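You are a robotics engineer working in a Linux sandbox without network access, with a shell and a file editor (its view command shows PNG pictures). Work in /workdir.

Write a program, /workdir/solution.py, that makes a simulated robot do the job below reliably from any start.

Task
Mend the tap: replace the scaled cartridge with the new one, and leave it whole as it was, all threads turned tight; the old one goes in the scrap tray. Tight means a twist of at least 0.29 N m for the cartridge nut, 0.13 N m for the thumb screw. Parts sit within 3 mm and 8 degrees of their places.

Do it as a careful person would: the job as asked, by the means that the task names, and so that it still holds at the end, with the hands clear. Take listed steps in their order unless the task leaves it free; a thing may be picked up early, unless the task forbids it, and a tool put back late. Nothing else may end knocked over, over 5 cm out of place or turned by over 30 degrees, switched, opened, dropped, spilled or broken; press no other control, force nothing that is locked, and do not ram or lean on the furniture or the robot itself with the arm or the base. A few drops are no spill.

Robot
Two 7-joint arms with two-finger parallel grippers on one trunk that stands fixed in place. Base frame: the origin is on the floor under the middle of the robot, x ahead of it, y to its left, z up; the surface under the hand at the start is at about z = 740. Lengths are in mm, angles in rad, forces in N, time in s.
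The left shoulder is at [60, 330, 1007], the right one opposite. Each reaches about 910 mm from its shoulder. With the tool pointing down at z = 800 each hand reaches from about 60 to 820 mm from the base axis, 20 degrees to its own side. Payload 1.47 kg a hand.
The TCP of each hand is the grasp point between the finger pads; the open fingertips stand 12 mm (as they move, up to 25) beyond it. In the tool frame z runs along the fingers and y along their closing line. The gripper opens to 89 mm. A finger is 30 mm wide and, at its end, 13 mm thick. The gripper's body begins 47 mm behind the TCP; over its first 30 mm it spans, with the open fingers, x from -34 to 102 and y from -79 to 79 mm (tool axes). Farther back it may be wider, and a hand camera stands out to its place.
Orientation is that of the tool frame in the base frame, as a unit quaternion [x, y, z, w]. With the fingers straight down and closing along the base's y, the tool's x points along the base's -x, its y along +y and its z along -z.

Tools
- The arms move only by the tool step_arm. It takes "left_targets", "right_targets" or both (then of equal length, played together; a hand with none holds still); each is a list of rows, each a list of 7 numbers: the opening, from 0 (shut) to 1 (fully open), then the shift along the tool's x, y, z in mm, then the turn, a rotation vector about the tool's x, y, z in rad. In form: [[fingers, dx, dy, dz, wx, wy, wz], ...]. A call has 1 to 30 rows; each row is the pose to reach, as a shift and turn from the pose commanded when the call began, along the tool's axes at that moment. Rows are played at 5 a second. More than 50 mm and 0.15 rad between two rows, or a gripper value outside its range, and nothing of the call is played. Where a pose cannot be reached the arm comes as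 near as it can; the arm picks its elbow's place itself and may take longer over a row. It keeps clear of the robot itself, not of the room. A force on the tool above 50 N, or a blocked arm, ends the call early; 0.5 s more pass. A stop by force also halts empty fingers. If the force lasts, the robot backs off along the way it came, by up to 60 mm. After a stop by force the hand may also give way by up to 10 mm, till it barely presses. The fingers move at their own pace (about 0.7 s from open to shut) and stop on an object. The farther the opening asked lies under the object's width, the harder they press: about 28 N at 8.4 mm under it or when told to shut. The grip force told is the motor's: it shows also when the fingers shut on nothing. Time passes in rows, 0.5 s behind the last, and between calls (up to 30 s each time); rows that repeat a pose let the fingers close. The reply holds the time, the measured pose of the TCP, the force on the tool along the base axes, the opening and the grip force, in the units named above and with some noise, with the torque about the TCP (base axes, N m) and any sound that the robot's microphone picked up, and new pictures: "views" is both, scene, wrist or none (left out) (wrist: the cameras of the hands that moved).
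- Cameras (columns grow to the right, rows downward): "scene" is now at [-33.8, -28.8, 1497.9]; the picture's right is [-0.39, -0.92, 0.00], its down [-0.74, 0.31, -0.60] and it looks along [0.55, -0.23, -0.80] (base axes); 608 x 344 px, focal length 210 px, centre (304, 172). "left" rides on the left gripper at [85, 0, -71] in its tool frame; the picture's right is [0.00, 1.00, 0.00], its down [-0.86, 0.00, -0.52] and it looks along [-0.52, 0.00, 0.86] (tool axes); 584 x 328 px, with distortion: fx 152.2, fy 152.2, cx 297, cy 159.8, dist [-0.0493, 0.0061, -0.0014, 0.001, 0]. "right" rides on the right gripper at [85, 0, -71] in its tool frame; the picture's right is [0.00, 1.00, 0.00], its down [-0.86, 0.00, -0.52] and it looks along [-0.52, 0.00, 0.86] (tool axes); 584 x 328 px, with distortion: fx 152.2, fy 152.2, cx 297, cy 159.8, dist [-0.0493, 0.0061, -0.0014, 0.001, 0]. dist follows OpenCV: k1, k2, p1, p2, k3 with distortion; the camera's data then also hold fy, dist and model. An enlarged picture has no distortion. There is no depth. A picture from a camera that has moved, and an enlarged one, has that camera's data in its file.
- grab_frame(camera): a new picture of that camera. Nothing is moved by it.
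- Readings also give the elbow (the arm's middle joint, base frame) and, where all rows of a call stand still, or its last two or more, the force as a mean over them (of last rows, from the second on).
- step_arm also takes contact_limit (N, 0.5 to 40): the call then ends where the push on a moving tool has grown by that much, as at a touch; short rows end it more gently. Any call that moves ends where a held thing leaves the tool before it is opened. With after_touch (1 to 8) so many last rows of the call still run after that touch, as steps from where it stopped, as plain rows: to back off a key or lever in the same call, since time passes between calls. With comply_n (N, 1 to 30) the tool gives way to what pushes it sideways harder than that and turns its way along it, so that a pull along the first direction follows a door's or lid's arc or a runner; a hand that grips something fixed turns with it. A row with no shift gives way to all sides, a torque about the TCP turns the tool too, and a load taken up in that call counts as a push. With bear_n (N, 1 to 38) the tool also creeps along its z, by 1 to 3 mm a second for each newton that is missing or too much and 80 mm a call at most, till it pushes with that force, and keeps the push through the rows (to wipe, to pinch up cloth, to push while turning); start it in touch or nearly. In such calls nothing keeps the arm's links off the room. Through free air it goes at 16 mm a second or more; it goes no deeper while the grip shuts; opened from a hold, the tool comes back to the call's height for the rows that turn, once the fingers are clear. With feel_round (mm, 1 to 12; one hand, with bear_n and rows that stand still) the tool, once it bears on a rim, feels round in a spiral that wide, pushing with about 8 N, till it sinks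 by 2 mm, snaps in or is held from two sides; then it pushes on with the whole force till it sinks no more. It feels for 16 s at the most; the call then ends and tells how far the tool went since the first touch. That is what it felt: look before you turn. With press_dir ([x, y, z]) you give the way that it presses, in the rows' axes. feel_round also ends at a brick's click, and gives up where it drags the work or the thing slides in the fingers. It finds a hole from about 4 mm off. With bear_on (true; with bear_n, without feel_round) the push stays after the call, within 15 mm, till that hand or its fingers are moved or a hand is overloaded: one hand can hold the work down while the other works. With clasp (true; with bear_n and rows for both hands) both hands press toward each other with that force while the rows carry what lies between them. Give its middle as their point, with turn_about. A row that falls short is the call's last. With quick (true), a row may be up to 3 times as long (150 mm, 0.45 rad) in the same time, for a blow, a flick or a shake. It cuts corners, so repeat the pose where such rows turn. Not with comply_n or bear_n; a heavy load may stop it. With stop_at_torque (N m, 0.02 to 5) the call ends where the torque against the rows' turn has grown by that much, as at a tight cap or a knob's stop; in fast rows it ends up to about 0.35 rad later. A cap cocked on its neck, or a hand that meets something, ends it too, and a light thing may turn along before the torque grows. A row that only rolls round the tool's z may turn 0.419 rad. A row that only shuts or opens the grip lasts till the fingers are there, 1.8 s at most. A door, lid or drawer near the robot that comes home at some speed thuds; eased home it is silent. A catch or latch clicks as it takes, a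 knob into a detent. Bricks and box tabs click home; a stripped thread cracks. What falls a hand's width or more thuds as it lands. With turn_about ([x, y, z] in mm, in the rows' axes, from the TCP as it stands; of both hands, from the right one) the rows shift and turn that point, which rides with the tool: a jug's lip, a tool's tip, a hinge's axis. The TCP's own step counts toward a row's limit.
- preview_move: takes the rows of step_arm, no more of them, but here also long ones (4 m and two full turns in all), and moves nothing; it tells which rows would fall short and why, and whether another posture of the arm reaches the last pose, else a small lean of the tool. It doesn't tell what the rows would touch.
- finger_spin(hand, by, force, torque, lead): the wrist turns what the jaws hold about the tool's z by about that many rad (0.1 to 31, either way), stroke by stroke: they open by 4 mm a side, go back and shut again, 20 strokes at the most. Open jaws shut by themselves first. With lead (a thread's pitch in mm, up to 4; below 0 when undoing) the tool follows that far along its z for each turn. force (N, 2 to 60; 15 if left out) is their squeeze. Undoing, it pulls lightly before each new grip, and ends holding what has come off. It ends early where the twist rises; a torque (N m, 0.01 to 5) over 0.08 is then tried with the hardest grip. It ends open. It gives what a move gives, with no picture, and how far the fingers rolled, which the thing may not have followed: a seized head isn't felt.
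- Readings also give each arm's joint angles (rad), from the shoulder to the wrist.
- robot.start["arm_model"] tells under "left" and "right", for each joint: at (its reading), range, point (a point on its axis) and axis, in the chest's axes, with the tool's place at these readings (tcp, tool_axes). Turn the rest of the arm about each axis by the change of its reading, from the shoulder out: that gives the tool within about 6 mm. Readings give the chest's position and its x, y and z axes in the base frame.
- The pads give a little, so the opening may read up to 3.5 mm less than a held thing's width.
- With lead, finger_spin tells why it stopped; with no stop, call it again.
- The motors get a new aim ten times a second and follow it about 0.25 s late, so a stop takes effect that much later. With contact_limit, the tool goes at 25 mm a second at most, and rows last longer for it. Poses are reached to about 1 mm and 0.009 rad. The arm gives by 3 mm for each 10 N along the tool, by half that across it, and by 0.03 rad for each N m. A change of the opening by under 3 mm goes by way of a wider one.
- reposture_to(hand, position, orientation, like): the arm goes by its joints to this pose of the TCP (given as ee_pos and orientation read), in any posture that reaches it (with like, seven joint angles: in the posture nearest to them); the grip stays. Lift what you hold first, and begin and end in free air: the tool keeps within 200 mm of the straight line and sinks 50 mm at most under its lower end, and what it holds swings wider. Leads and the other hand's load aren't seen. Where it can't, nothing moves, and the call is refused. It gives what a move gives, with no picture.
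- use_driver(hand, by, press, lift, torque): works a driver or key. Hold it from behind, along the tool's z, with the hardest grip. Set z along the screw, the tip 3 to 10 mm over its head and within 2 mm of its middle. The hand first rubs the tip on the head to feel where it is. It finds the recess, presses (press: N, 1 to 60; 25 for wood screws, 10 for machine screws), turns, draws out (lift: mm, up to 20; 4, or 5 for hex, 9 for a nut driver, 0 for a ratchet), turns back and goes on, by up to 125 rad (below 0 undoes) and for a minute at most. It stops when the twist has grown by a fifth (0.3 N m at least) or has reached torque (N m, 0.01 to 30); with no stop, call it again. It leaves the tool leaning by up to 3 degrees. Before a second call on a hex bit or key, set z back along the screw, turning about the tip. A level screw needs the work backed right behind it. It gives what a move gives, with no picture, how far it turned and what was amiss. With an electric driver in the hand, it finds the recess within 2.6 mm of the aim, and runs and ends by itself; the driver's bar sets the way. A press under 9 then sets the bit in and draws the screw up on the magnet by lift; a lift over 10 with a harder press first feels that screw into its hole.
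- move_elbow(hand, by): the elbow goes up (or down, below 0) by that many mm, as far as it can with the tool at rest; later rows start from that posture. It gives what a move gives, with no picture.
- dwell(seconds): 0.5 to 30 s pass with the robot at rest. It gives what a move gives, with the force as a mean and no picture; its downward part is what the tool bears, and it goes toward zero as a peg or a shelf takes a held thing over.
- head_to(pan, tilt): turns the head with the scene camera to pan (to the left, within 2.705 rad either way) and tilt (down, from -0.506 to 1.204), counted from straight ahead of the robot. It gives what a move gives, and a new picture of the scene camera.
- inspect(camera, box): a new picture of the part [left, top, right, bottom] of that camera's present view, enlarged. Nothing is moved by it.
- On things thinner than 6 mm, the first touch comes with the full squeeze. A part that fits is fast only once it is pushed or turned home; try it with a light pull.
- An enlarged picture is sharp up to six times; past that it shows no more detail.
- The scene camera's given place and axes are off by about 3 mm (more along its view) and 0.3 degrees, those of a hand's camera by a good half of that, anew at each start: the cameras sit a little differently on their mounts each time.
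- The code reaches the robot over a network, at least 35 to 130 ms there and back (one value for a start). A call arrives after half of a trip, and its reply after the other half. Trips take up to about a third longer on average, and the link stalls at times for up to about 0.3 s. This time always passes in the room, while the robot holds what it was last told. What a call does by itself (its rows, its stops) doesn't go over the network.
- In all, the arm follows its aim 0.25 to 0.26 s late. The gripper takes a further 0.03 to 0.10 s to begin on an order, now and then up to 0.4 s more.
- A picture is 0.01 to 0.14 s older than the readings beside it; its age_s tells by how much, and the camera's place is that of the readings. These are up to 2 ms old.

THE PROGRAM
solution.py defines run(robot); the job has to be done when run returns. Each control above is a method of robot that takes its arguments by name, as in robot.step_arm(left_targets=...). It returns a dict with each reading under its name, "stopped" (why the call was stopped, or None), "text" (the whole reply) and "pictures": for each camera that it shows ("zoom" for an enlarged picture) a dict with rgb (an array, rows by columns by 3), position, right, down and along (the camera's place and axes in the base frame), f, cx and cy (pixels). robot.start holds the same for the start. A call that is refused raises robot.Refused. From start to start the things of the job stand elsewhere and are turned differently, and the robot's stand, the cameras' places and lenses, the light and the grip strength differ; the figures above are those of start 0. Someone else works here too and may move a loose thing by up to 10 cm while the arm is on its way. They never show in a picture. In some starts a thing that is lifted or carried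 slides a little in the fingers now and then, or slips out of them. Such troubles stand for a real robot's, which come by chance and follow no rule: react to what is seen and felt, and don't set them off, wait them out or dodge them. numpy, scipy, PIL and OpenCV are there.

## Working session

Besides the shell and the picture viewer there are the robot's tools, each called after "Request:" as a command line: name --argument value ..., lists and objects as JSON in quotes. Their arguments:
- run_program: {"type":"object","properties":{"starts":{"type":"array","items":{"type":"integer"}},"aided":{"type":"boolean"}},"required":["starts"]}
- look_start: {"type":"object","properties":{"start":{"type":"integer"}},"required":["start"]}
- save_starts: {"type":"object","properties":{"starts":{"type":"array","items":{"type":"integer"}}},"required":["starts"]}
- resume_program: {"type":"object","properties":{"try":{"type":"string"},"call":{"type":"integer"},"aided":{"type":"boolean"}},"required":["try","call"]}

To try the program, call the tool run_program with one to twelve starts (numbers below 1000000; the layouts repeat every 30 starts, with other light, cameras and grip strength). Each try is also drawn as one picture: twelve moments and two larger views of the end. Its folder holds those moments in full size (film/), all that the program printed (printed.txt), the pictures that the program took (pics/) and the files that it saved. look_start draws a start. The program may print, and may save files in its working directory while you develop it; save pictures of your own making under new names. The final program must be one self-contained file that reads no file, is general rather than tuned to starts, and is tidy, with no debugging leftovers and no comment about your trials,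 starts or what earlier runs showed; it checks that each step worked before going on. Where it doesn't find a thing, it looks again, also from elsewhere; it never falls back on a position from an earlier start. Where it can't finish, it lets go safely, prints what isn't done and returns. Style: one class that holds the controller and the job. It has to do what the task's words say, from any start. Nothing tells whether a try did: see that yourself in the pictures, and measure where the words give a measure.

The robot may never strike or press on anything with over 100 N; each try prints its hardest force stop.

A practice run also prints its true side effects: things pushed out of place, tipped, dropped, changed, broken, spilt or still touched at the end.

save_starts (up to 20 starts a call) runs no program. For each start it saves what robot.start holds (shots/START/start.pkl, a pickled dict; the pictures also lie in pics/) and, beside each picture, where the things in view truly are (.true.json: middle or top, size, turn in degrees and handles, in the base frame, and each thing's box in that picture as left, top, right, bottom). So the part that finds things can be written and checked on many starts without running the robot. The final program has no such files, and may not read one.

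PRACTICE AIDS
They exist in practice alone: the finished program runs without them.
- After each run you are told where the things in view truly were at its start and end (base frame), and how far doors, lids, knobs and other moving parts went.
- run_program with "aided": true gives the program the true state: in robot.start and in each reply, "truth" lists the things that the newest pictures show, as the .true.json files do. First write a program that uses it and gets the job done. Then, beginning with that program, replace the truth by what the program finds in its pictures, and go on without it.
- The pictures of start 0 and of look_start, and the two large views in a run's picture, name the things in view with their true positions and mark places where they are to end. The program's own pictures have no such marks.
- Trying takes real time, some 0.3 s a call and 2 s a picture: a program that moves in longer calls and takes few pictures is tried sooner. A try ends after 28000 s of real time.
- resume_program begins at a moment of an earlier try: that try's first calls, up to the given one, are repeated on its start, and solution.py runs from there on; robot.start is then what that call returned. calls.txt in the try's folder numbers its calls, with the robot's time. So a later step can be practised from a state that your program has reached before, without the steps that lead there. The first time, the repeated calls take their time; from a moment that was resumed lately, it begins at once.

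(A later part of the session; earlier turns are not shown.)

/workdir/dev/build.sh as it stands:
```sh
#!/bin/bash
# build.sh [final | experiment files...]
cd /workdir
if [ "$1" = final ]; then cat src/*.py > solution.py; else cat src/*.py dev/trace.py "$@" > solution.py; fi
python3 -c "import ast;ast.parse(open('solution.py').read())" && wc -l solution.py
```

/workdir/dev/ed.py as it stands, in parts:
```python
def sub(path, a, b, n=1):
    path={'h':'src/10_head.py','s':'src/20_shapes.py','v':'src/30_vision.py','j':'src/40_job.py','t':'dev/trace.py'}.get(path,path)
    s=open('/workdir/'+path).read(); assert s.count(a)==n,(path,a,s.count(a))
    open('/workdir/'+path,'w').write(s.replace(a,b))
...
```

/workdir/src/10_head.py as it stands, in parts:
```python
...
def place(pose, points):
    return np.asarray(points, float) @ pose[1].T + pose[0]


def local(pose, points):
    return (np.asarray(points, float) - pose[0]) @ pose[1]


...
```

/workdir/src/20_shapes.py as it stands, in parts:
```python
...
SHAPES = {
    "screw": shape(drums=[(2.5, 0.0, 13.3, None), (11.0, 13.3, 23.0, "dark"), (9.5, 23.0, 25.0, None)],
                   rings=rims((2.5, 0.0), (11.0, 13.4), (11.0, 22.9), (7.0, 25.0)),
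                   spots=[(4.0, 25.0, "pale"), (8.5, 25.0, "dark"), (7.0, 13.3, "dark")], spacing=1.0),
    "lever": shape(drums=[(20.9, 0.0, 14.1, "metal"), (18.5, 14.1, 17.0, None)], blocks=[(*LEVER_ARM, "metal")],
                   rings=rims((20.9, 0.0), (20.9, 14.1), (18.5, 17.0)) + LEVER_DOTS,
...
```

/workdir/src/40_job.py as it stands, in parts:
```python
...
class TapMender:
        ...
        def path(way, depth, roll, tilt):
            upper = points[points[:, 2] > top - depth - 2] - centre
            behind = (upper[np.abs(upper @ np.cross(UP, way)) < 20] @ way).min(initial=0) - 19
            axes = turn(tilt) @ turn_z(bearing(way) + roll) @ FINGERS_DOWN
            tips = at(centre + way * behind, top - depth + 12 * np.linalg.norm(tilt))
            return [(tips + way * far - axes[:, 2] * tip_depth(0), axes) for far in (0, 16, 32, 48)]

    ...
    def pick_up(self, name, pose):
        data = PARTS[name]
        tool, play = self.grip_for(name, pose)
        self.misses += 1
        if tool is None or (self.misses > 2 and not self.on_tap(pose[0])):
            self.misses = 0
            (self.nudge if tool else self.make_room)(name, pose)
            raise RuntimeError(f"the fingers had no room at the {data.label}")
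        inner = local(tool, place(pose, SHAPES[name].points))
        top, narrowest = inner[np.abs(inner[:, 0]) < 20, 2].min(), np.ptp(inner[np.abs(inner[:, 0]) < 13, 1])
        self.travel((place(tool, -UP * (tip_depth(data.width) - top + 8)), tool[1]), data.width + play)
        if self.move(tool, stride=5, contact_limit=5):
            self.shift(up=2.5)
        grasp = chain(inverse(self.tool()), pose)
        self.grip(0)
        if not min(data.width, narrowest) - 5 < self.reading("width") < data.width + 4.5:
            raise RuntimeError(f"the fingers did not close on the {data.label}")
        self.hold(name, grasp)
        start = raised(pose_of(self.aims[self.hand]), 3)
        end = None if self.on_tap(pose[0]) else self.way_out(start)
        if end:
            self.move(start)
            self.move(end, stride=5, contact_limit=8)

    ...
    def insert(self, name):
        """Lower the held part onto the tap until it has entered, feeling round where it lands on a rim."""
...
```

Request:
run_program --starts '[2012,2013,2014,2015,2016,2017,2018,2019,2020,2021,2022,2023]'

```text
start 2012: the program ran to its end; ended at 781 s after 404 calls; force stops 0; side effects: none; picture: runs/036_start2012/film.png
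truly, at the start (base frame, mm): new cartridge middle [312.0, 196.0, 773.0], turned 42.0 degrees; tap lever middle [413.0, 50.0, 873.0], turned -90.0 degrees; cover dome middle [447.0, 50.0, 846.0], turned -90.0 degrees; thumb screw middle [447.0, 50.0, 881.0], turned -90.0 degrees; scrap top [462.0, -140.0, 744.0], turned -104.0 degrees; mixer tap middle [412.0, 50.0, 790.0], turned -90.0 degrees; tap kit board middle [343.0, 322.0, 754.0], turned -102.0 degrees; scrap tray middle [462.0, -140.0, 755.0], turned -104.0 degrees; tap leaflet middle [654.0, -3.0, 873.0], turned -85.0 degrees
truly, at the end (base frame, mm): new cartridge middle [446.0, 50.0, 848.0], turned -87.0 degrees; tap lever middle [413.0, 49.0, 873.0], turned -88.0 degrees; cover dome middle [447.0, 50.0, 846.0], turned -90.0 degrees; thumb screw middle [447.0, 50.0, 881.0], turned -172.0 degrees; scaled cartridge middle [461.0, -145.0, 762.0], turned -128.0 degrees; scrap top [462.0, -143.0, 744.0], turned -103.0 degrees; clip pack middle [362.0, 640.0, 749.0], turned -86.0 degrees; olive pack middle [472.0, 640.0, 749.0], turned -86.0 degrees; brown site box right inner wall middle [354.0, 749.0, 741.0], turned to 0.0 degrees (shut 90.0, open 0.0); tap kit board middle [342.0, 322.0, 754.0], turned -102.0 degrees; brown site box right wall top middle [354.0, 778.0, 741.0], turned to 0.0 degrees (shut 90.0, open 0.0); brown site box right outer wall middle [354.0, 807.0, 741.0], turned to 0.0 degrees (shut 90.0, open 0.0); brown site box right front ear middle [272.0, 812.0, 741.0], turned to -0.0 degrees (shut 90.0, open 0.0)
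truly, parts that move: brown site box right inner wall turns from 90 (shut) to 0 (open) degrees: 0 at the start, 0 to 0 on the way, 0 at the end; brown site box right wall top turns from 90 (shut) to 0 (open) degrees: 0 at the start, 0 to 0 on the way, 0 at the end; brown site box right outer wall turns from 90 (shut) to 0 (open) degrees: 0 at the start, 0 to 0 on the way, 0 at the end; brown site box right front ear turns from 90 (shut) to 0 (open) degrees: -0 at the start, -0 to -0 on the way, -0 at the end
Trying to put the old cartridge in the scrap tray: the old cartridge slipped out of the fingers.
The tap is mended.

start 2013: the program ran to its end; ended at 647 s after 354 calls; force stops 0; side effects: none; picture: runs/036_start2013/film.png
truly, at the start (base frame, mm): new cartridge middle [602.0, 245.0, 787.0], turned 38.0 degrees; tap lever middle [563.0, 0.0, 873.0], turned -90.0 degrees; cover dome middle [597.0, 0.0, 846.0], turned -90.0 degrees; thumb screw middle [597.0, 0.0, 881.0], turned -90.0 degrees; scrap top [664.0, -163.0, 744.0], turned -97.0 degrees; tap kit board middle [521.0, 268.0, 754.0], turned -112.0 degrees; mixer tap middle [562.0, 0.0, 790.0], turned -90.0 degrees
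truly, at the end (base frame, mm): new cartridge middle [596.0, 0.0, 848.0], turned -88.0 degrees; tap lever middle [563.0, -1.0, 873.0], turned -88.0 degrees; cover dome middle [597.0, 0.0, 846.0], turned -90.0 degrees; thumb screw middle [597.0, 0.0, 881.0], turned 99.0 degrees; scaled cartridge middle [663.0, -164.0, 777.0], turned -92.0 degrees; scrap top [664.0, -163.0, 744.0], turned -97.0 degrees; clip pack middle [512.0, 590.0, 749.0], turned -86.0 degrees; brown site box right front ear middle [422.0, 762.0, 741.0], turned to -0.0 degrees (shut 90.0, open 0.0); brown site box right inner wall middle [504.0, 699.0, 741.0], turned to 0.0 degrees (shut 90.0, open 0.0)
truly, parts that move: brown site box right front ear turns from 90 (shut) to 0 (open) degrees: -0 at the start, -0 to -0 on the way, -0 at the end; brown site box right inner wall turns from 90 (shut) to 0 (open) degrees: 0 at the start, 0 to 0 on the way, 0 at the end; brown site box right wall top turns from 90 (shut) to 0 (open) degrees: 0 at the start, 0 to 0 on the way, 0 at the end
The tap is mended.

start 2014: the program ran to its end; ended at 730 s after 395 calls; force stops 0; side effects: none; picture: runs/036_start2014/film.png
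truly, at the start (base frame, mm): new cartridge middle [667.0, 213.0, 787.0], turned 147.0 degrees; tap lever middle [563.0, -100.0, 873.0], turned -90.0 degrees; cover dome middle [597.0, -100.0, 846.0], turned -90.0 degrees; thumb screw middle [597.0, -100.0, 881.0], turned -90.0 degrees; scrap top [635.0, -350.0, 744.0], turned -82.0 degrees; tap kit board middle [566.0, 185.0, 754.0], turned -111.0 degrees; mixer tap middle [562.0, -100.0, 790.0], turned -90.0 degrees; scrap tray middle [635.0, -350.0, 755.0], turned -82.0 degrees
truly, at the end (base frame, mm): new cartridge middle [596.0, -100.0, 848.0], turned -91.0 degrees; tap lever middle [563.0, -96.0, 873.0], turned -97.0 degrees; cover dome middle [597.0, -100.0, 846.0], turned 56.0 degrees; thumb screw middle [597.0, -100.0, 881.0], turned 84.0 degrees; scaled cartridge middle [636.0, -351.0, 777.0], turned -87.0 degrees; scrap top [635.0, -350.0, 744.0], turned -82.0 degrees; brown site box right front ear middle [422.0, 662.0, 741.0], turned to -0.0 degrees (shut 90.0, open 0.0); clip pack middle [512.0, 490.0, 749.0], turned -86.0 degrees; brown site box right inner wall middle [504.0, 599.0, 741.0], turned to 0.0 degrees (shut 90.0, open 0.0); brown site box right wall top middle [504.0, 628.0, 741.0], turned to 0.0 degrees (shut 90.0, open 0.0); brown site box right outer wall middle [504.0, 657.0, 741.0], turned to 0.0 degrees (shut 90.0, open 0.0); brown site box front wall middle [421.0, 780.0, 741.0], turned to 0.0 degrees (shut 90.0, open 0.0)
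truly, parts that move: brown site box right front ear turns from 90 (shut) to 0 (open) degrees: -0 at the start, -0 to -0 on the way, -0 at the end; brown site box right inner wall turns from 90 (shut) to 0 (open) degrees: 0 at the start, 0 to 0 on the way, 0 at the end; brown site box right wall top turns from 90 (shut) to 0 (open) degrees: 0 at the start, 0 to 0 on the way, 0 at the end; brown site box right outer wall turns from 90 (shut) to 0 (open) degrees: 0 at the start, 0 to 0 on the way, 0 at the end; brown site box front wall turns from 90 (shut) to 0 (open) degrees: 0 at the start, 0 to 0 on the way, 0 at the end
The tap is mended.

start 2015: the program ran to its end; ended at 695 s after 363 calls; force stops 0; side effects: none; picture: runs/036_start2015/film.png
truly, at the start (base frame, mm): new cartridge middle [384.0, 208.0, 787.0], turned -156.0 degrees; tap lever middle [413.0, -50.0, 873.0], turned -90.0 degrees; cover dome middle [447.0, -50.0, 846.0], turned -90.0 degrees; thumb screw middle [447.0, -50.0, 881.0], turned -90.0 degrees; scrap top [493.0, -294.0, 744.0], turned -73.0 degrees; mixer tap middle [412.0, -50.0, 790.0], turned -90.0 degrees; tap kit board middle [414.0, 238.0, 754.0], turned -101.0 degrees; scrap tray middle [493.0, -294.0, 755.0], turned -73.0 degrees; tap leaflet middle [700.0, -87.0, 873.0], turned -89.0 degrees
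truly, at the end (base frame, mm): new cartridge middle [446.0, -50.0, 848.0], turned -88.0 degrees; tap lever middle [413.0, -51.0, 873.0], turned -88.0 degrees; cover dome middle [447.0, -50.0, 846.0], turned -90.0 degrees; thumb screw middle [447.0, -50.0, 881.0], turned 111.0 degrees; scaled cartridge middle [495.0, -295.0, 777.0], turned -80.0 degrees; scrap top [493.0, -294.0, 744.0], turned -73.0 degrees; clip pack middle [362.0, 540.0, 749.0], turned -86.0 degrees; brown site box right inner wall middle [354.0, 649.0, 741.0], turned to 0.0 degrees (shut 90.0, open 0.0); brown site box right wall top middle [354.0, 678.0, 741.0], turned to 0.0 degrees (shut 90.0, open 0.0); olive pack middle [472.0, 540.0, 749.0], turned -86.0 degrees; brown site box right front ear middle [272.0, 712.0, 741.0], turned to -0.0 degrees (shut 90.0, open 0.0); brown site box right outer wall middle [354.0, 707.0, 741.0], turned to 0.0 degrees (shut 90.0, open 0.0); brown site box right back ear middle [435.0, 712.0, 741.0], turned to 0.0 degrees (shut 90.0, open 0.0)
truly, parts that move: brown site box right inner wall turns from 90 (shut) to 0 (open) degrees: 0 at the start, 0 to 0 on the way, 0 at the end; brown site box right wall top turns from 90 (shut) to 0 (open) degrees: 0 at the start, 0 to 0 on the way, 0 at the end; brown site box right front ear turns from 90 (shut) to 0 (open) degrees: -0 at the start, -0 to -0 on the way, -0 at the end; brown site box right outer wall turns from 90 (shut) to 0 (open) degrees: 0 at the start, 0 to 0 on the way, 0 at the end; brown site box right back ear turns from 90 (shut) to 0 (open) degrees: 0 at the start, 0 to 0 on the way, 0 at the end
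The tap is mended.

start 2016: the program ran to its end; ended at 720 s after 382 calls; force stops 0; side effects: none; picture: runs/036_start2016/film.png
truly, at the start (base frame, mm): new cartridge middle [505.0, 321.0, 787.0], turned -82.0 degrees; tap lever middle [563.0, 0.0, 873.0], turned -90.0 degrees; cover dome middle [597.0, 0.0, 846.0], turned -90.0 degrees; thumb screw middle [597.0, 0.0, 881.0], turned -90.0 degrees; scrap top [640.0, -239.0, 744.0], turned -105.0 degrees; tap kit board middle [501.0, 240.0, 754.0], turned -92.0 degrees; mixer tap middle [562.0, 0.0, 790.0], turned -90.0 degrees
truly, at the end (base frame, mm): new cartridge middle [596.0, 0.0, 848.0], turned -93.0 degrees; tap lever middle [563.0, 0.0, 873.0], turned -91.0 degrees; cover dome middle [597.0, 0.0, 846.0], turned -90.0 degrees; thumb screw middle [597.0, 0.0, 881.0], turned 99.0 degrees; scaled cartridge middle [640.0, -240.0, 777.0], turned -99.0 degrees; scrap top [640.0, -239.0, 744.0], turned -105.0 degrees; clip pack middle [512.0, 590.0, 749.0], turned -86.0 degrees; brown site box right front ear middle [422.0, 762.0, 741.0], turned to -0.0 degrees (shut 90.0, open 0.0); brown site box right inner wall middle [504.0, 699.0, 741.0], turned to 0.0 degrees (shut 90.0, open 0.0)
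truly, parts that move: brown site box right front ear turns from 90 (shut) to 0 (open) degrees: -0 at the start, -0 to -0 on the way, -0 at the end; brown site box right inner wall turns from 90 (shut) to 0 (open) degrees: 0 at the start, 0 to 0 on the way, 0 at the end; brown site box right wall top turns from 90 (shut) to 0 (open) degrees: 0 at the start, 0 to 0 on the way, 0 at the end; brown site box right back ear turns from 90 (shut) to 0 (open) degrees: 0 at the start, 0 to 0 on the way, 0 at the end; brown site box right outer wall turns from 90 (shut) to 0 (open) degrees: 0 at the start, 0 to 0 on the way, 0 at the end; brown site box right lid wing turns from 90 (shut) to 0 (open) degrees: 0 at the start, 0 to 0 on the way, 0 at the end; brown site box back wall turns from 90 (shut) to 0 (open) degrees: -0 at the start, -0 to -0 on the way, -0 at the end; brown site box lid turns from 90 (shut) to 0 (open) degrees: -0 at the start, -0 to -0 on the way, -0 at the end
The tap is mended.

start 2017: the program ran to its end; ended at 681 s after 371 calls; force stops 0; side effects: none; picture: runs/036_start2017/film.png
truly, at the start (base frame, mm): new cartridge middle [514.0, 343.0, 773.0], turned -147.0 degrees; tap lever middle [463.0, -50.0, 873.0], turned -90.0 degrees; cover dome middle [497.0, -50.0, 846.0], turned -90.0 degrees; thumb screw middle [497.0, -50.0, 881.0], turned -90.0 degrees; scrap top [505.0, -248.0, 744.0], turned -115.0 degrees; scrap tray middle [505.0, -248.0, 755.0], turned -115.0 degrees; tap kit board middle [444.0, 173.0, 754.0], turned -82.0 degrees; mixer tap middle [462.0, -50.0, 790.0], turned -90.0 degrees; tap leaflet middle [740.0, -92.0, 873.0], turned -83.0 degrees
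truly, at the end (base frame, mm): new cartridge middle [495.0, -49.0, 848.0], turned -88.0 degrees; tap lever middle [463.0, -50.0, 873.0], turned -89.0 degrees; cover dome middle [497.0, -50.0, 846.0], turned -90.0 degrees; thumb screw middle [497.0, -50.0, 881.0], turned 128.0 degrees; scaled cartridge middle [504.0, -250.0, 777.0], turned -97.0 degrees; scrap top [505.0, -248.0, 744.0], turned -115.0 degrees; clip pack middle [412.0, 540.0, 749.0], turned -86.0 degrees; brown site box right inner wall middle [404.0, 649.0, 741.0], turned to 0.0 degrees (shut 90.0, open 0.0); brown site box right front ear middle [322.0, 712.0, 741.0], turned to -0.0 degrees (shut 90.0, open 0.0); brown site box right wall top middle [404.0, 678.0, 741.0], turned to 0.0 degrees (shut 90.0, open 0.0); brown site box right outer wall middle [404.0, 707.0, 741.0], turned to 0.0 degrees (shut 90.0, open 0.0); olive pack middle [522.0, 540.0, 749.0], turned -86.0 degrees; brown site box right back ear middle [485.0, 712.0, 741.0], turned to 0.0 degrees (shut 90.0, open 0.0)
truly, parts that move: brown site box right inner wall turns from 90 (shut) to 0 (open) degrees: 0 at the start, 0 to 0 on the way, 0 at the end; brown site box right front ear turns from 90 (shut) to 0 (open) degrees: -0 at the start, -0 to -0 on the way, -0 at the end; brown site box right wall top turns from 90 (shut) to 0 (open) degrees: 0 at the start, 0 to 0 on the way, 0 at the end; brown site box right outer wall turns from 90 (shut) to 0 (open) degrees: 0 at the start, 0 to 0 on the way, 0 at the end; brown site box right back ear turns from 90 (shut) to 0 (open) degrees: 0 at the start, 0 to 0 on the way, 0 at the end; brown site box right lid wing turns from 90 (shut) to 0 (open) degrees: 0 at the start, 0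 to 0 on the way, 0 at the end
The tap is mended.

start 2018: the program ran to its end; ended at 709 s after 380 calls; force stops 0; side effects: none; picture: runs/036_start2018/film.png
truly, at the start (base frame, mm): new cartridge middle [515.0, 375.0, 773.0], turned 94.0 degrees; tap lever middle [413.0, 0.0, 873.0], turned -90.0 degrees; cover dome middle [447.0, 0.0, 846.0], turned -90.0 degrees; thumb screw middle [447.0, 0.0, 881.0], turned -90.0 degrees; scrap top [474.0, -159.0, 744.0], turned -94.0 degrees; mixer tap middle [412.0, 0.0, 790.0], turned -90.0 degrees; tap kit board middle [377.0, 265.0, 754.0], turned -103.0 degrees; scrap tray middle [474.0, -159.0, 755.0], turned -94.0 degrees; tap leaflet middle [664.0, -43.0, 873.0], turned -96.0 degrees
truly, at the end (base frame, mm): new cartridge middle [446.0, 0.0, 848.0], turned -91.0 degrees; tap lever middle [413.0, 0.0, 873.0], turned -91.0 degrees; cover dome middle [447.0, 0.0, 846.0], turned -90.0 degrees; thumb screw middle [447.0, 0.0, 881.0], turned 167.0 degrees; scaled cartridge middle [475.0, -159.0, 777.0], turned -85.0 degrees; scrap top [474.0, -159.0, 744.0], turned -94.0 degrees; clip pack middle [362.0, 590.0, 749.0], turned -86.0 degrees; brown site box right inner wall middle [354.0, 699.0, 741.0], turned to 0.0 degrees (shut 90.0, open 0.0); olive pack middle [472.0, 590.0, 749.0], turned -86.0 degrees; brown site box right wall top middle [354.0, 728.0, 741.0], turned to 0.0 degrees (shut 90.0, open 0.0); brown site box right outer wall middle [354.0, 757.0, 741.0], turned to 0.0 degrees (shut 90.0, open 0.0); brown site box right front ear middle [272.0, 762.0, 741.0], turned to -0.0 degrees (shut 90.0, open 0.0); brown site box right back ear middle [435.0, 762.0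, 741.0], turned to 0.0 degrees (shut 90.0, open 0.0)
truly, parts that move: brown site box right inner wall turns from 90 (shut) to 0 (open) degrees: 0 at the start, 0 to 0 on the way, 0 at the end; brown site box right wall top turns from 90 (shut) to 0 (open) degrees: 0 at the start, 0 to 0 on the way, 0 at the end; brown site box right front ear turns from 90 (shut) to 0 (open) degrees: -0 at the start, -0 to -0 on the way, -0 at the end; brown site box right outer wall turns from 90 (shut) to 0 (open) degrees: 0 at the start, 0 to 0 on the way, 0 at the end; brown site box right back ear turns from 90 (shut) to 0 (open) degrees: 0 at the start, 0 to 0 on the way, 0 at the end; brown site box right lid wing turns from 90 (shut) to 0 (open) degrees: 0 at the start, 0 to 0 on the way, 0 at the end
The tap is mended.

start 2019: the program ran to its end; ended at 660 s after 363 calls; force stops 0; side effects: none; picture: runs/036_start2019/film.png
truly, at the start (base frame, mm): new cartridge middle [389.0, 299.0, 787.0], turned -10.0 degrees; tap lever middle [463.0, 0.0, 873.0], turned -90.0 degrees; cover dome middle [497.0, 0.0, 846.0], turned -90.0 degrees; thumb screw middle [497.0, 0.0, 881.0], turned -90.0 degrees; scrap top [566.0, -233.0, 744.0], turned -58.0 degrees; tap kit board middle [444.0, 282.0, 754.0], turned -66.0 degrees; mixer tap middle [462.0, 0.0, 790.0], turned -90.0 degrees
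truly, at the end (base frame, mm): new cartridge middle [495.0, 0.0, 848.0], turned -88.0 degrees; tap lever middle [462.0, 2.0, 873.0], turned -94.0 degrees; cover dome middle [497.0, 0.0, 846.0], turned -90.0 degrees; thumb screw middle [497.0, 0.0, 881.0], turned 134.0 degrees; scaled cartridge middle [568.0, -233.0, 777.0], turned -93.0 degrees; scrap top [566.0, -233.0, 744.0], turned -58.0 degrees; clip pack middle [412.0, 590.0, 749.0], turned -86.0 degrees; brown site box right inner wall middle [404.0, 699.0, 741.0], turned to 0.0 degrees (shut 90.0, open 0.0); brown site box right wall top middle [404.0, 728.0, 741.0], turned to 0.0 degrees (shut 90.0, open 0.0); brown site box right front ear middle [323.0, 762.0, 741.0], turned to -0.0 degrees (shut 90.0, open 0.0); olive pack middle [522.0, 590.0, 749.0], turned -86.0 degrees; brown site box right outer wall middle [404.0, 757.0, 741.0], turned to 0.0 degrees (shut 90.0, open 0.0)
truly, parts that move: brown site box right inner wall turns from 90 (shut) to 0 (open) degrees: 0 at the start, 0 to 0 on the way, 0 at the end; brown site box right wall top turns from 90 (shut) to 0 (open) degrees: 0 at the start, 0 to 0 on the way, 0 at the end; brown site box right front ear turns from 90 (shut) to 0 (open) degrees: -0 at the start, -0 to -0 on the way, -0 at the end; brown site box right outer wall turns from 90 (shut) to 0 (open) degrees: 0 at the start, 0 to 0 on the way, 0 at the end
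The tap is mended.

start 2020: the program ran to its end; ended at 643 s after 352 calls; force stops 0; side effects: none; picture: runs/036_start2020/film.png
truly, at the start (base frame, mm): new cartridge middle [606.0, 207.0, 787.0], turned 167.0 degrees; tap lever middle [513.0, 0.0, 873.0], turned -90.0 degrees; cover dome middle [547.0, 0.0, 846.0], turned -90.0 degrees; thumb screw middle [547.0, 0.0, 881.0], turned -90.0 degrees; scrap top [560.0, -175.0, 744.0], turned -70.0 degrees; scrap tray middle [560.0, -175.0, 755.0], turned -70.0 degrees; mixer tap middle [512.0, 0.0, 790.0], turned -90.0 degrees; tap kit board middle [519.0, 250.0, 754.0], turned -77.0 degrees
truly, at the end (base frame, mm): new cartridge middle [546.0, 1.0, 848.0], turned -88.0 degrees; tap lever middle [513.0, -1.0, 873.0], turned -87.0 degrees; cover dome middle [547.0, 1.0, 846.0], turned -90.0 degrees; thumb screw middle [547.0, 1.0, 881.0], turned 108.0 degrees; scaled cartridge middle [558.0, -175.0, 777.0], turned -90.0 degrees; scrap top [560.0, -175.0, 744.0], turned -70.0 degrees; clip pack middle [462.0, 590.0, 749.0], turned -86.0 degrees; brown site box right inner wall middle [454.0, 699.0, 741.0], turned to 0.0 degrees (shut 90.0, open 0.0); brown site box right front ear middle [372.0, 762.0, 741.0], turned to -0.0 degrees (shut 90.0, open 0.0); brown site box right wall top middle [454.0, 728.0, 741.0], turned to 0.0 degrees (shut 90.0, open 0.0); brown site box right outer wall middle [454.0, 757.0, 741.0], turned to 0.0 degrees (shut 90.0, open 0.0); olive pack middle [572.0, 590.0, 749.0], turned -86.0 degrees
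truly, parts that move: brown site box right inner wall turns from 90 (shut) to 0 (open) degrees: 0 at the start, 0 to 0 on the way, 0 at the end; brown site box right front ear turns from 90 (shut) to 0 (open) degrees: -0 at the start, -0 to -0 on the way, -0 at the end; brown site box right wall top turns from 90 (shut) to 0 (open) degrees: 0 at the start, 0 to 0 on the way, 0 at the end; brown site box right outer wall turns from 90 (shut) to 0 (open) degrees: 0 at the start, 0 to 0 on the way, 0 at the end
The tap is mended.

start 2021: the program crashed; ended at 517 s after 246 calls; force stops 1, the hardest at 52 N; side effects: none; picture: runs/036_start2021/film.png
truly, at the start (base frame, mm): new cartridge middle [399.0, 387.0, 773.0], turned -96.0 degrees; tap lever middle [463.0, 0.0, 873.0], turned -90.0 degrees; cover dome middle [497.0, 0.0, 846.0], turned -90.0 degrees; thumb screw middle [497.0, 0.0, 881.0], turned -90.0 degrees; scrap top [506.0, -224.0, 744.0], turned -99.0 degrees; mixer tap middle [462.0, 0.0, 790.0], turned -90.0 degrees; scrap tray middle [506.0, -224.0, 755.0], turned -99.0 degrees; tap kit board middle [450.0, 260.0, 754.0], turned -60.0 degrees
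truly, at the end (base frame, mm): new cartridge middle [399.0, 387.0, 773.0], turned -96.0 degrees; tap lever middle [393.0, -166.0, 747.0], turned 14.0 degrees; cartridge nut middle [333.0, 166.0, 751.0], turned 178.0 degrees; cover dome middle [412.0, 98.0, 758.0], turned -177.0 degrees; thumb screw middle [488.0, 192.0, 769.0], turned -12.0 degrees; scaled cartridge middle [316.0, -84.0, 758.0], turned -111.0 degrees; scrap top [506.0, -224.0, 744.0], turned -99.0 degrees; mixer tap middle [462.0, 1.0, 790.0], turned -89.0 degrees; scrap tray middle [506.0, -224.0, 755.0], turned -99.0 degrees; clip pack middle [412.0, 590.0, 749.0], turned -86.0 degrees; tap kit board middle [471.0, 271.0, 754.0], turned -50.0 degrees; brown site box right inner wall middle [404.0, 699.0, 741.0], turned to 0.0 degrees (shut 90.0, open 0.0); brown site box right wall top middle [404.0, 728.0, 741.0], turned to 0.0 degrees (shut 90.0, open 0.0); olive pack middle [522.0, 590.0, 749.0], turned -86.0 degrees; brown site box right front ear middle [322.0, 762.0, 741.0], turned to -0.0 degrees (shut 90.0, open 0.0); brown site box right outer wall middle [404.0, 757.0, 741.0], turned to 0.0 degrees (shut 90.0, open 0.0)
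truly, parts that move: brown site box right inner wall turns from 90 (shut) to 0 (open) degrees: 0 at the start, 0 to 0 on the way, 0 at the end; brown site box right wall top turns from 90 (shut) to 0 (open) degrees: 0 at the start, 0 to 0 on the way, 0 at the end; brown site box right front ear turns from 90 (shut) to 0 (open) degrees: -0 at the start, -0 to -0 on the way, -0 at the end; brown site box right outer wall turns from 90 (shut) to 0 (open) degrees: 0 at the start, 0 to 0 on the way, 0 at the end; brown site box right back ear turns from 90 (shut) to 0 (open) degrees: 0 at the start, 0 to 0 on the way, 0 at the end; brown site box right lid wing turns from 90 (shut) to 0 (open) degrees: 0 at the start, 0 to 0 on the way, 0 at the end; brown site box front wall turns from 90 (shut) to 0 (open) degrees: 0 at the start, 0 to 0 on the way, 0 at the end
Trying to take off the cartridge nut: the left arm does not reach.
Trying to put the old cartridge in the scrap tray: the fingers did not close on the old cartridge.
Traceback (most recent call last):
  File "solution.py", line 1867, in run
    TapMender(robot).work()
    ~~~~~~~~~~~~~~~~~~~~~^^
  File "solution.py", line 1853, in work
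    step(*arguments)
    ~~~~^^^^^^^^^^^^
  File "solution.py", line 1752, in scrap_old
    self.set_aside("old")
    ~~~~~~~~~~~~~~^^^^^^^
  File "solution.py", line 1746, in set_aside
    self.take(name, pose)
    ~~~~~~~~~^^^^^^^^^^^^
  File "solution.py", line 1652, in take
    self.pick_up(name, pose)
    ~~~~~~~~~~~~^^^^^^^^^^^^
  File "solution.py", line 1431, in pick_up
    top, narrowest = inner[np.abs(inner[:, 0]) < 20, 2].min(), np.ptp(inner[np.abs(inner[:, 0]) < 13, 1])
                                                               ~~~~~~^^^^^^^^^^^^^^^^^^^^^^^^^^^^^^^^^^^^
ValueError: zero-size array to reduction operation maximum which has no identity

start 2022: the program ran to its end; ended at 651 s after 366 calls; force stops 0; side effects: none; picture: runs/036_start2022/film.png
truly, at the start (base frame, mm): new cartridge middle [482.0, 131.0, 787.0], turned -168.0 degrees; tap lever middle [563.0, -50.0, 873.0], turned -90.0 degrees; cover dome middle [597.0, -50.0, 846.0], turned -90.0 degrees; thumb screw middle [597.0, -50.0, 881.0], turned -90.0 degrees; scrap top [618.0, -214.0, 744.0], turned -83.0 degrees; mixer tap middle [562.0, -50.0, 790.0], turned -90.0 degrees; tap kit board middle [491.0, 169.0, 754.0], turned -87.0 degrees; scrap tray middle [618.0, -214.0, 755.0], turned -83.0 degrees
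truly, at the end (base frame, mm): new cartridge middle [596.0, -49.0, 848.0], turned -89.0 degrees; tap lever middle [563.0, -49.0, 873.0], turned -89.0 degrees; cover dome middle [597.0, -50.0, 846.0], turned -90.0 degrees; thumb screw middle [597.0, -50.0, 881.0], turned 74.0 degrees; scaled cartridge middle [619.0, -218.0, 777.0], turned -95.0 degrees; scrap top [618.0, -214.0, 744.0], turned -83.0 degrees; clip pack middle [512.0, 540.0, 749.0], turned -86.0 degrees; brown site box right front ear middle [422.0, 712.0, 741.0], turned to -0.0 degrees (shut 90.0, open 0.0); brown site box right inner wall middle [504.0, 649.0, 741.0], turned to 0.0 degrees (shut 90.0, open 0.0); brown site box right wall top middle [504.0, 678.0, 741.0], turned to 0.0 degrees (shut 90.0, open 0.0); brown site box right outer wall middle [504.0, 707.0, 741.0], turned to 0.0 degrees (shut 90.0, open 0.0)
truly, parts that move: brown site box right front ear turns from 90 (shut) to 0 (open) degrees: -0 at the start, -0 to -0 on the way, -0 at the end; brown site box right inner wall turns from 90 (shut) to 0 (open) degrees: 0 at the start, 0 to 0 on the way, 0 at the end; brown site box right wall top turns from 90 (shut) to 0 (open) degrees: 0 at the start, 0 to 0 on the way, 0 at the end; brown site box right outer wall turns from 90 (shut) to 0 (open) degrees: 0 at the start, 0 to 0 on the way, 0 at the end
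The tap is mended.

start 2023: the program ran to its end; ended at 816 s after 416 calls; force stops 0; side effects: none; picture: runs/036_start2023/film.png
truly, at the start (base frame, mm): new cartridge middle [470.0, 218.0, 787.0], turned 74.0 degrees; tap lever middle [563.0, -100.0, 873.0], turned -90.0 degrees; cover dome middle [597.0, -100.0, 846.0], turned -90.0 degrees; thumb screw middle [597.0, -100.0, 881.0], turned -90.0 degrees; scrap top [605.0, -295.0, 744.0], turned -83.0 degrees; scrap tray middle [605.0, -295.0, 755.0], turned -83.0 degrees; mixer tap middle [562.0, -100.0, 790.0], turned -90.0 degrees; tap kit board middle [506.0, 174.0, 754.0], turned -106.0 degrees
truly, at the end (base frame, mm): new cartridge middle [596.0, -99.0, 848.0], turned -90.0 degrees; tap lever middle [563.0, -99.0, 873.0], turned -90.0 degrees; cover dome middle [597.0, -100.0, 846.0], turned -90.0 degrees; thumb screw middle [597.0, -100.0, 881.0], turned 130.0 degrees; scaled cartridge middle [604.0, -302.0, 761.0], turned 175.0 degrees; scrap top [606.0, -303.0, 744.0], turned -82.0 degrees; brown site box right front ear middle [422.0, 662.0, 741.0], turned to -0.0 degrees (shut 90.0, open 0.0); clip pack middle [512.0, 490.0, 749.0], turned -86.0 degrees; brown site box right inner wall middle [504.0, 599.0, 741.0], turned to 0.0 degrees (shut 90.0, open 0.0); brown site box right wall top middle [504.0, 628.0, 741.0], turned to 0.0 degrees (shut 90.0, open 0.0); brown site box right outer wall middle [504.0, 657.0, 741.0], turned to 0.0 degrees (shut 90.0, open 0.0); brown site box front wall middle [421.0, 780.0, 741.0], turned to 0.0 degrees (shut 90.0, open 0.0)
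truly, parts that move: brown site box right front ear turns from 90 (shut) to 0 (open) degrees: -0 at the start, -0 to -0 on the way, -0 at the end; brown site box right inner wall turns from 90 (shut) to 0 (open) degrees: 0 at the start, 0 to 0 on the way, 0 at the end; brown site box right wall top turns from 90 (shut) to 0 (open) degrees: 0 at the start, 0 to 0 on the way, 0 at the end; brown site box right outer wall turns from 90 (shut) to 0 (open) degrees: 0 at the start, 0 to 0 on the way, 0 at the end; brown site box front wall turns from 90 (shut) to 0 (open) degrees: 0 at the start, 0 to 0 on the way, 0 at the end
Trying to take off the cartridge nut: the cartridge nut slipped out of the fingers.
Trying to put the old cartridge in the scrap tray: the old cartridge slipped out of the fingers.
Trying to put the old cartridge in the scrap tray: the fingers did not close on the old cartridge.
The tap is mended.
```

View /workdir/runs/036_start2021/film.png

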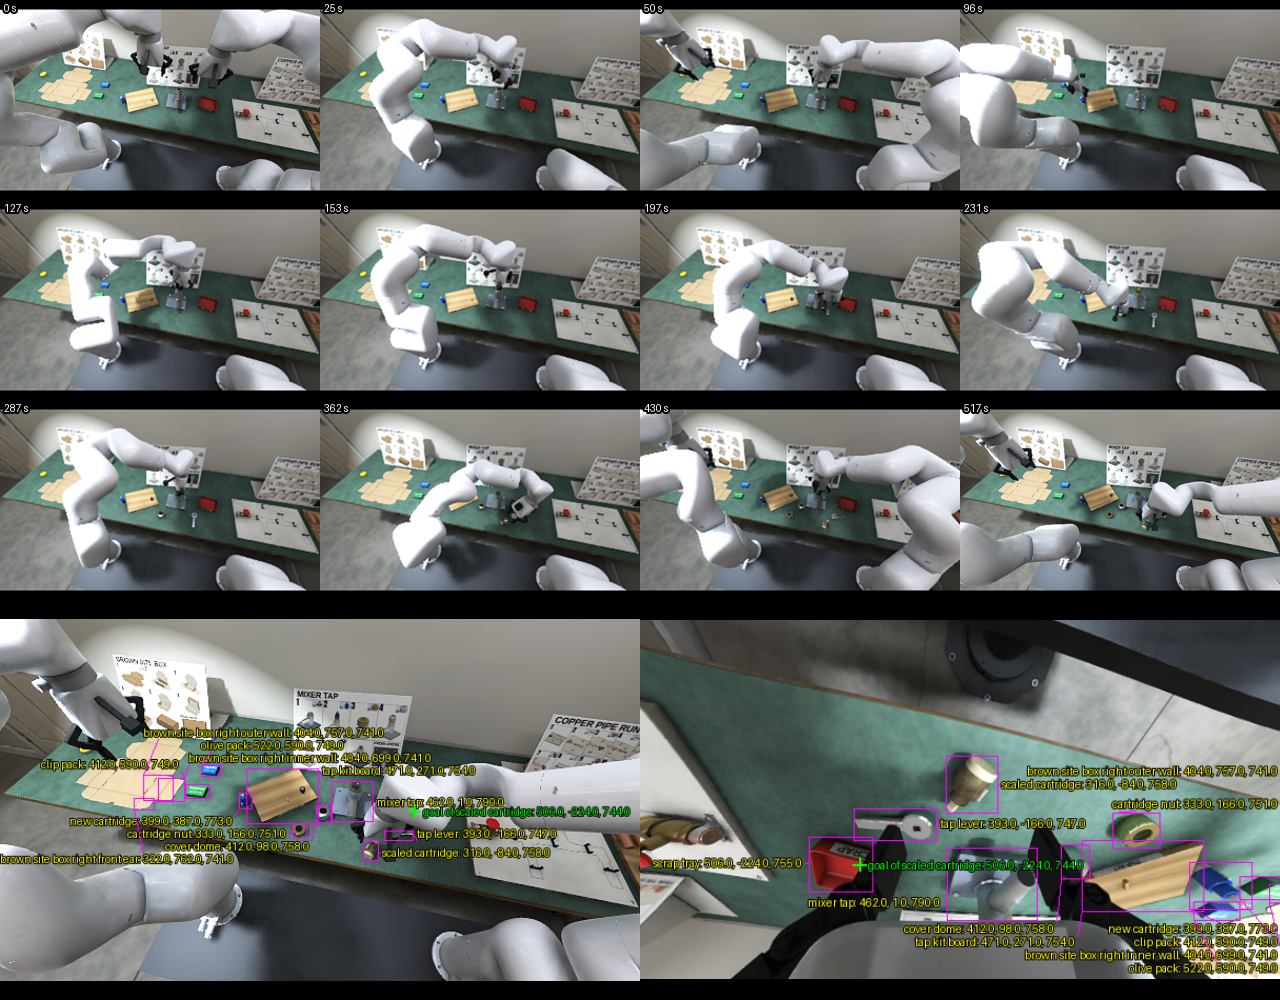

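```bash
cd /workdir; cut -c1-260 runs/036_start2021/calls.txt | sed -n 150,250p
```

```text
150 291.1 s step_arm
151 295.1 s step_arm
152 297.1 s step_arm
153 300.5 s step_arm
154 300.6 s inspect
155 303.1 s step_arm
156 303.2 s inspect
157 306.6 s step_arm
158 306.8 s inspect
159 308.5 s step_arm
160 308.6 s inspect
161 313.4 s step_arm
162 313.5 s inspect
163 319.6 s step_arm
164 319.8 s inspect
165 321.5 s step_arm
166 321.6 s inspect
167 326.8 s step_arm
168 326.9 s inspect
169 330.4 s step_arm
170 330.6 s inspect
171 332.3 s step_arm
172 333.5 s step_arm
173 340.1 s step_arm
174 341.1 s step_arm
175 342.7 s step_arm
176 344.3 s step_arm
177 345.8 s step_arm
178 346.8 s step_arm
179 348.4 s step_arm
180 350.2 s step_arm
181 350.4 s inspect
182 353.6 s step_arm
183 353.8 s inspect
184 361.7 s step_arm
185 364.1 s step_arm
186 365.7 s step_arm
187 367.1 s step_arm
188 372.4 s step_arm
189 372.6 s inspect
190 378.3 s step_arm
191 378.5 s inspect
192 380.4 s step_arm
193 380.5 s inspect
194 386.4 s step_arm
195 386.6 s inspect
196 388.4 s step_arm
197 388.6 s inspect
198 390.1 s step_arm
199 392.0 s step_arm
200 392.9 s step_arm
201 393.9 s step_arm
202 395.5 s step_arm
203 399.1 s step_arm
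204 399.2 s inspect
205 404.5 s step_arm
206 407.6 s step_arm
207 407.7 s inspect
208 412.7 s step_arm
209 412.8 s inspect
210 416.8 s step_arm
211 417.0 s inspect
212 424.4 s step_arm
213 427.2 s step_arm
214 428.5 s step_arm
215 429.7 s step_arm
216 431.1 s step_arm
217 436.6 s step_arm
218 436.8 s inspect
219 441.6 s step_arm
220 441.8 s inspect
221 445.7 s step_arm
222 445.8 s inspect
223 454.8 s step_arm
224 458.9 s step_arm
225 460.0 s move_elbow
226 464.9 s reposture_to
227 470.1 s step_arm
228 470.2 s inspect
229 475.5 s step_arm
230 480.7 s step_arm
231 480.8 s inspect
232 484.8 s step_arm
233 485.0 s inspect
234 494.4 s step_arm
235 498.7 s step_arm
236 498.8 s inspect
237 499.2 s inspect
238 500.4 s inspect
239 501.2 s inspect
240 502.3 s inspect
241 503.6 s inspect
242 508.5 s step_arm
243 513.7 s step_arm
244 513.9 s inspect
245 517.2 s step_arm
246 517.4 s inspect
```

```bash
cd /workdir; cp -r src src_bak6; cat dev/ed.py; cat dev/trace.py; cat dev/drop.py
```

```text
def sub(path, a, b, n=1):
    path={'h':'src/10_head.py','s':'src/20_shapes.py','v':'src/30_vision.py','j':'src/40_job.py','t':'dev/trace.py'}.get(path,path)
    s=open('/workdir/'+path).read(); assert s.count(a)==n,(path,a,s.count(a))
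    open('/workdir/'+path,'w').write(s.replace(a,b))
def cut(path,a,b,new=''):
    path={'h':'src/10_head.py','s':'src/20_shapes.py','v':'src/30_vision.py','j':'src/40_job.py','t':'dev/trace.py'}.get(path,path)
    s=open('/workdir/'+path).read(); assert s.count(a)==1,(a,s.count(a)); i=s.index(a); j=s.index(b,i+1)
    open('/workdir/'+path,'w').write(s[:i]+new+s[j:])


# ======================= development tracing =======================
import json, time, traceback, functools
np.set_printoptions(precision=1, suppress=True, linewidth=200)
TRUE = {'screw':'thumb screw','lever':'tap lever','dome':'cover dome','nut':'cartridge nut','new':'new cartridge','old':'scaled cartridge','tray':'scrap tray','board':'tap kit board'}
LOG = open('log.txt','w',buffering=1); G = SimpleNamespace(job=None,depth=0,n=0,truth={},view=None,fresh={},hook=None,limit=2500)
def log(*a): print('%4.0f'%(G.job.state['t'] if G.job else 0),' '*G.depth+' '.join(str(x) for x in a),file=LOG)
def note(rep):
    for t in rep.get('truth') or []: G.truth[t['name']]=t; G.fresh[t['name']]=G.n
def fmt(x):
    if isinstance(x,tuple) and len(x)==2 and isinstance(x[1],np.ndarray) and x[1].shape==(3,3):
        return '(%s ln%.2f x%.2f z%.2f)'%(np.asarray(x[0]),lean(x),bearing(x[1][:,0]),bearing(x[1][:,2]))
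    if isinstance(x,(float,np.floating)): return '%.2f'%x
    if isinstance(x,(list,tuple)): return '['+' '.join(fmt(y) for y in x)+']'
    if isinstance(x,SimpleNamespace): return 'v%d'%getattr(x,'n',-1)
    return str(x)
def versus(name,pose):
    t=G.truth.get(TRUE.get(name))
    if not t or pose is None: return ''
    c=place(pose,{'lever':[34,0,8.5],'new':[1.5,0,33],'old':[1.5,0,33],'screw':[0,0,12.5],'dome':[0,0,18],'nut':[0,0,11],'tray':[0,0,15],'board':[0,0,14.5]}[name])
    return 'ERR%s tilt %d/%d dyaw %d age %d'%(c-t['centre'],np.degrees(lean(pose)),t['tilt'],np.degrees(wrap(bearing(pose[1][:,0])-np.radians(t['yaw']-90))),G.n-G.fresh[TRUE[name]])
_spot=spot
def spot(views,solid,poses,shifts,*a,**k):
    t0=time.process_time(); r=_spot(views,solid,poses,shifts,*a,**k); name=next((n for n,s in SHAPES.items() if s is solid),'stem')
    if not getattr(G,'inner',0) and not getattr(G,'quiet',0): log('spot',name,fmt(views),len(poses),fmt(r),versus(name,r[0]) if name in TRUE else '','%.1fs'%(time.process_time()-t0))
    FITS.write(json.dumps(dict(name=name,views=[getattr(v,'n',-1) for v in views],p=np.asarray(r[0][0]).tolist(),R=r[0][1].tolist(),score=r[1]))+'\n')
    return r
FITS=open('fits.jsonl','w',buffering=1)
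_any=spot_any_way
def spot_any_way(views,name,*a):
    t0=time.process_time(); G.inner=1; r=_any(views,name,*a); G.inner=0; log('any',name,fmt(views),fmt(r),versus(name,r[0]),'%.1fs'%(time.process_time()-t0)); return r
_key=turn_to_key
def turn_to_key(*a):
    r=_key(*a); log('key',fmt(r),versus('new',r[0])); return r
def traced(name):
    f=getattr(TapMender,name)
    @functools.wraps(f)
    def g(self,*a,**k):
        log('>',name,self.hand[0],*[fmt(x) for x in a if name!='is_bare']); G.depth+=1
        if name=='calibrate': G.quiet=1
        try: r=f(self,*a,**k)
        except Exception as e:
            G.depth-=1; G.quiet=0; log('!',name,repr(e)[:200]); raise
        G.depth-=1; extra=''
        if name=='calibrate': G.quiet=0; extra=fmt(self.poses['body'])+str(self.mounts[self.hand]*[1,1,1,1e3,1e3,1e3])+versus('screw',self.poses['screw'])
        if name=='in_hand': extra=fmt(self.grasp)+versus(self.held,chain(self.tool(),self.grasp))
        if name=='locate': extra=versus(a[0],r)
        if name=='examine': extra=versus(a[0],r[0])
        if r is not None or extra: log('<',name,fmt(r),extra)
        return r
    setattr(TapMender,name,g)
for _n in 'way_out fasten_lever survey calibrate prepare set_aside unwind put_in_socket put_in_tray scrap_old put_on locate examine make_room nudge socket_in_place watch_tap in_hand pick_up lift let_go set_down park lower_into find_socket park_screw unscrew pull_tight twist_now screw_home insert sits make_safe is_bare find_tray'.split():
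    if hasattr(TapMender,_n): traced(_n)
_call=TapMender.call
def call(self,control,**k):
    G.job=self
    if self.state['t']>G.limit: raise SystemError('too long')
    r=_call(self,control,**k); note(r); h=self.hand; rows=k.get(h+'_targets')
    ex={a:b for a,b in r.items() if a not in('stopped','text','t','pictures','truth') and not a.startswith(('left_','right_','chest','head')) and 'allow a turn' not in a}
    s=self.stance(); G.prev=getattr(G,'want',None)
    if control!='dwell': log('.',control if not rows else len(rows),h[0],s[:3],'t%.2f y%.2f'%(np.hypot(*s[3:5]),s[5]),np.array(self.reading('joint angles')),'F',self.reading('ft_force'),'Mz',self.reading('moment')[2],'w',self.reading('width'),self.reading('grasp_force'),
        {a:b for a,b in k.items() if a not in (h+'_targets','views')} or '',(r['stopped'] or '')[:100],str(ex)[:300] if ex else '')
    if G.hook: G.hook(self)
    return r
TapMender.call=call
_picture=TapMender.picture
def picture(self,*a):
    robot=self.robot
    class Spy:
        def inspect(s,**k): r=robot.inspect(**k); G.n+=1; note(r); s.truth=r.get('truth'); return r
    self.robot=spy=Spy()
    try: v=_picture(self,*a)
    finally: self.robot=robot
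    v.n=G.n; d={x:(b.tolist() if hasattr(b,'tolist') else b) for x,b in v.picture.items() if x!='rgb'}
    d.update(balance=v.balance.tolist(),hand=self.hand,truth=spy.truth,tcp=v.tool[0].tolist(),quat=self.reading('orientation'),width=v.opening,mount=self.mounts[self.hand].tolist(),
             poses={n:[np.asarray(p[0]).tolist(),p[1].tolist()] for n,p in self.poses.items()},held=self.held,grasp=self.held and [self.grasp[0].tolist(),self.grasp[1].tolist()])
    cv2.imwrite('v%03d.png'%G.n,v.picture['rgb'][:,:,::-1]); json.dump(d,open('v%03d.json'%G.n,'w')); return v
TapMender.picture=picture
def run(robot):
    note(robot.start); t0=time.process_time()
    try:
        job=TapMender(robot); G.job=job
        globals().get('experiment',TapMender.work)(job)
    except Exception: log(traceback.format_exc()); print(traceback.format_exc()[-400:])
    print('t %.0f cpu %.0f pics %d'%(job.state['t'],time.process_time()-t0,G.n))


G.limit = 2100; G.rng = np.random.default_rng(); G.dropped = {}; G.chance = 0.02
_play = TapMender.play
def play(self, stances, **guards):
    if self.held and not guards and len(stances) > 4 and G.dropped.get(self.held, 0) < 1 and self.state["t"] < 1300:
        hit = np.flatnonzero(G.rng.random(min(len(stances), 27)) < G.chance)
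        if len(hit):
            k = hit[0]; G.dropped[self.held] = G.dropped.get(self.held, 0) + 1; name = self.held
            batch = (list(stances) + stances[-1:] * 3)[:k + 2]; rows = self.rows(batch)
            for row in rows[k:]: row[0] = (PARTS[name].width + 8) / FULL_OPENING
            self.call("step_arm", **{f"{self.hand}_targets": rows}, views="none"); self.follow(batch[-1], True)
            self.call("dwell", seconds=1.5)
            note(self.robot.grab_frame(camera='scene')); t = G.truth[TRUE[name]]
            log('DROP', name, 'from', place(self.tool(), self.grasp[0]), 'to', t['centre'], 'tilt', t['tilt'], 'tap', self.poses['body'][0])
            self.lose_part()
    return _play(self, stances, **guards)
TapMender.play = play
```

```bash
cd /workdir; python3 - <<'E'
import sys; sys.path.insert(0,'dev')
from ed import *
sub('j','''        inner = local(tool, place(pose, SHAPES[name].points))
        top, narrowest''','''        inner = local(tool, place(pose, np.concatenate([SHAPES[name].points, SHAPES[name].skin])))
        top, narrowest''')
E
dev/build.sh
```

```text
1953 solution.py
```

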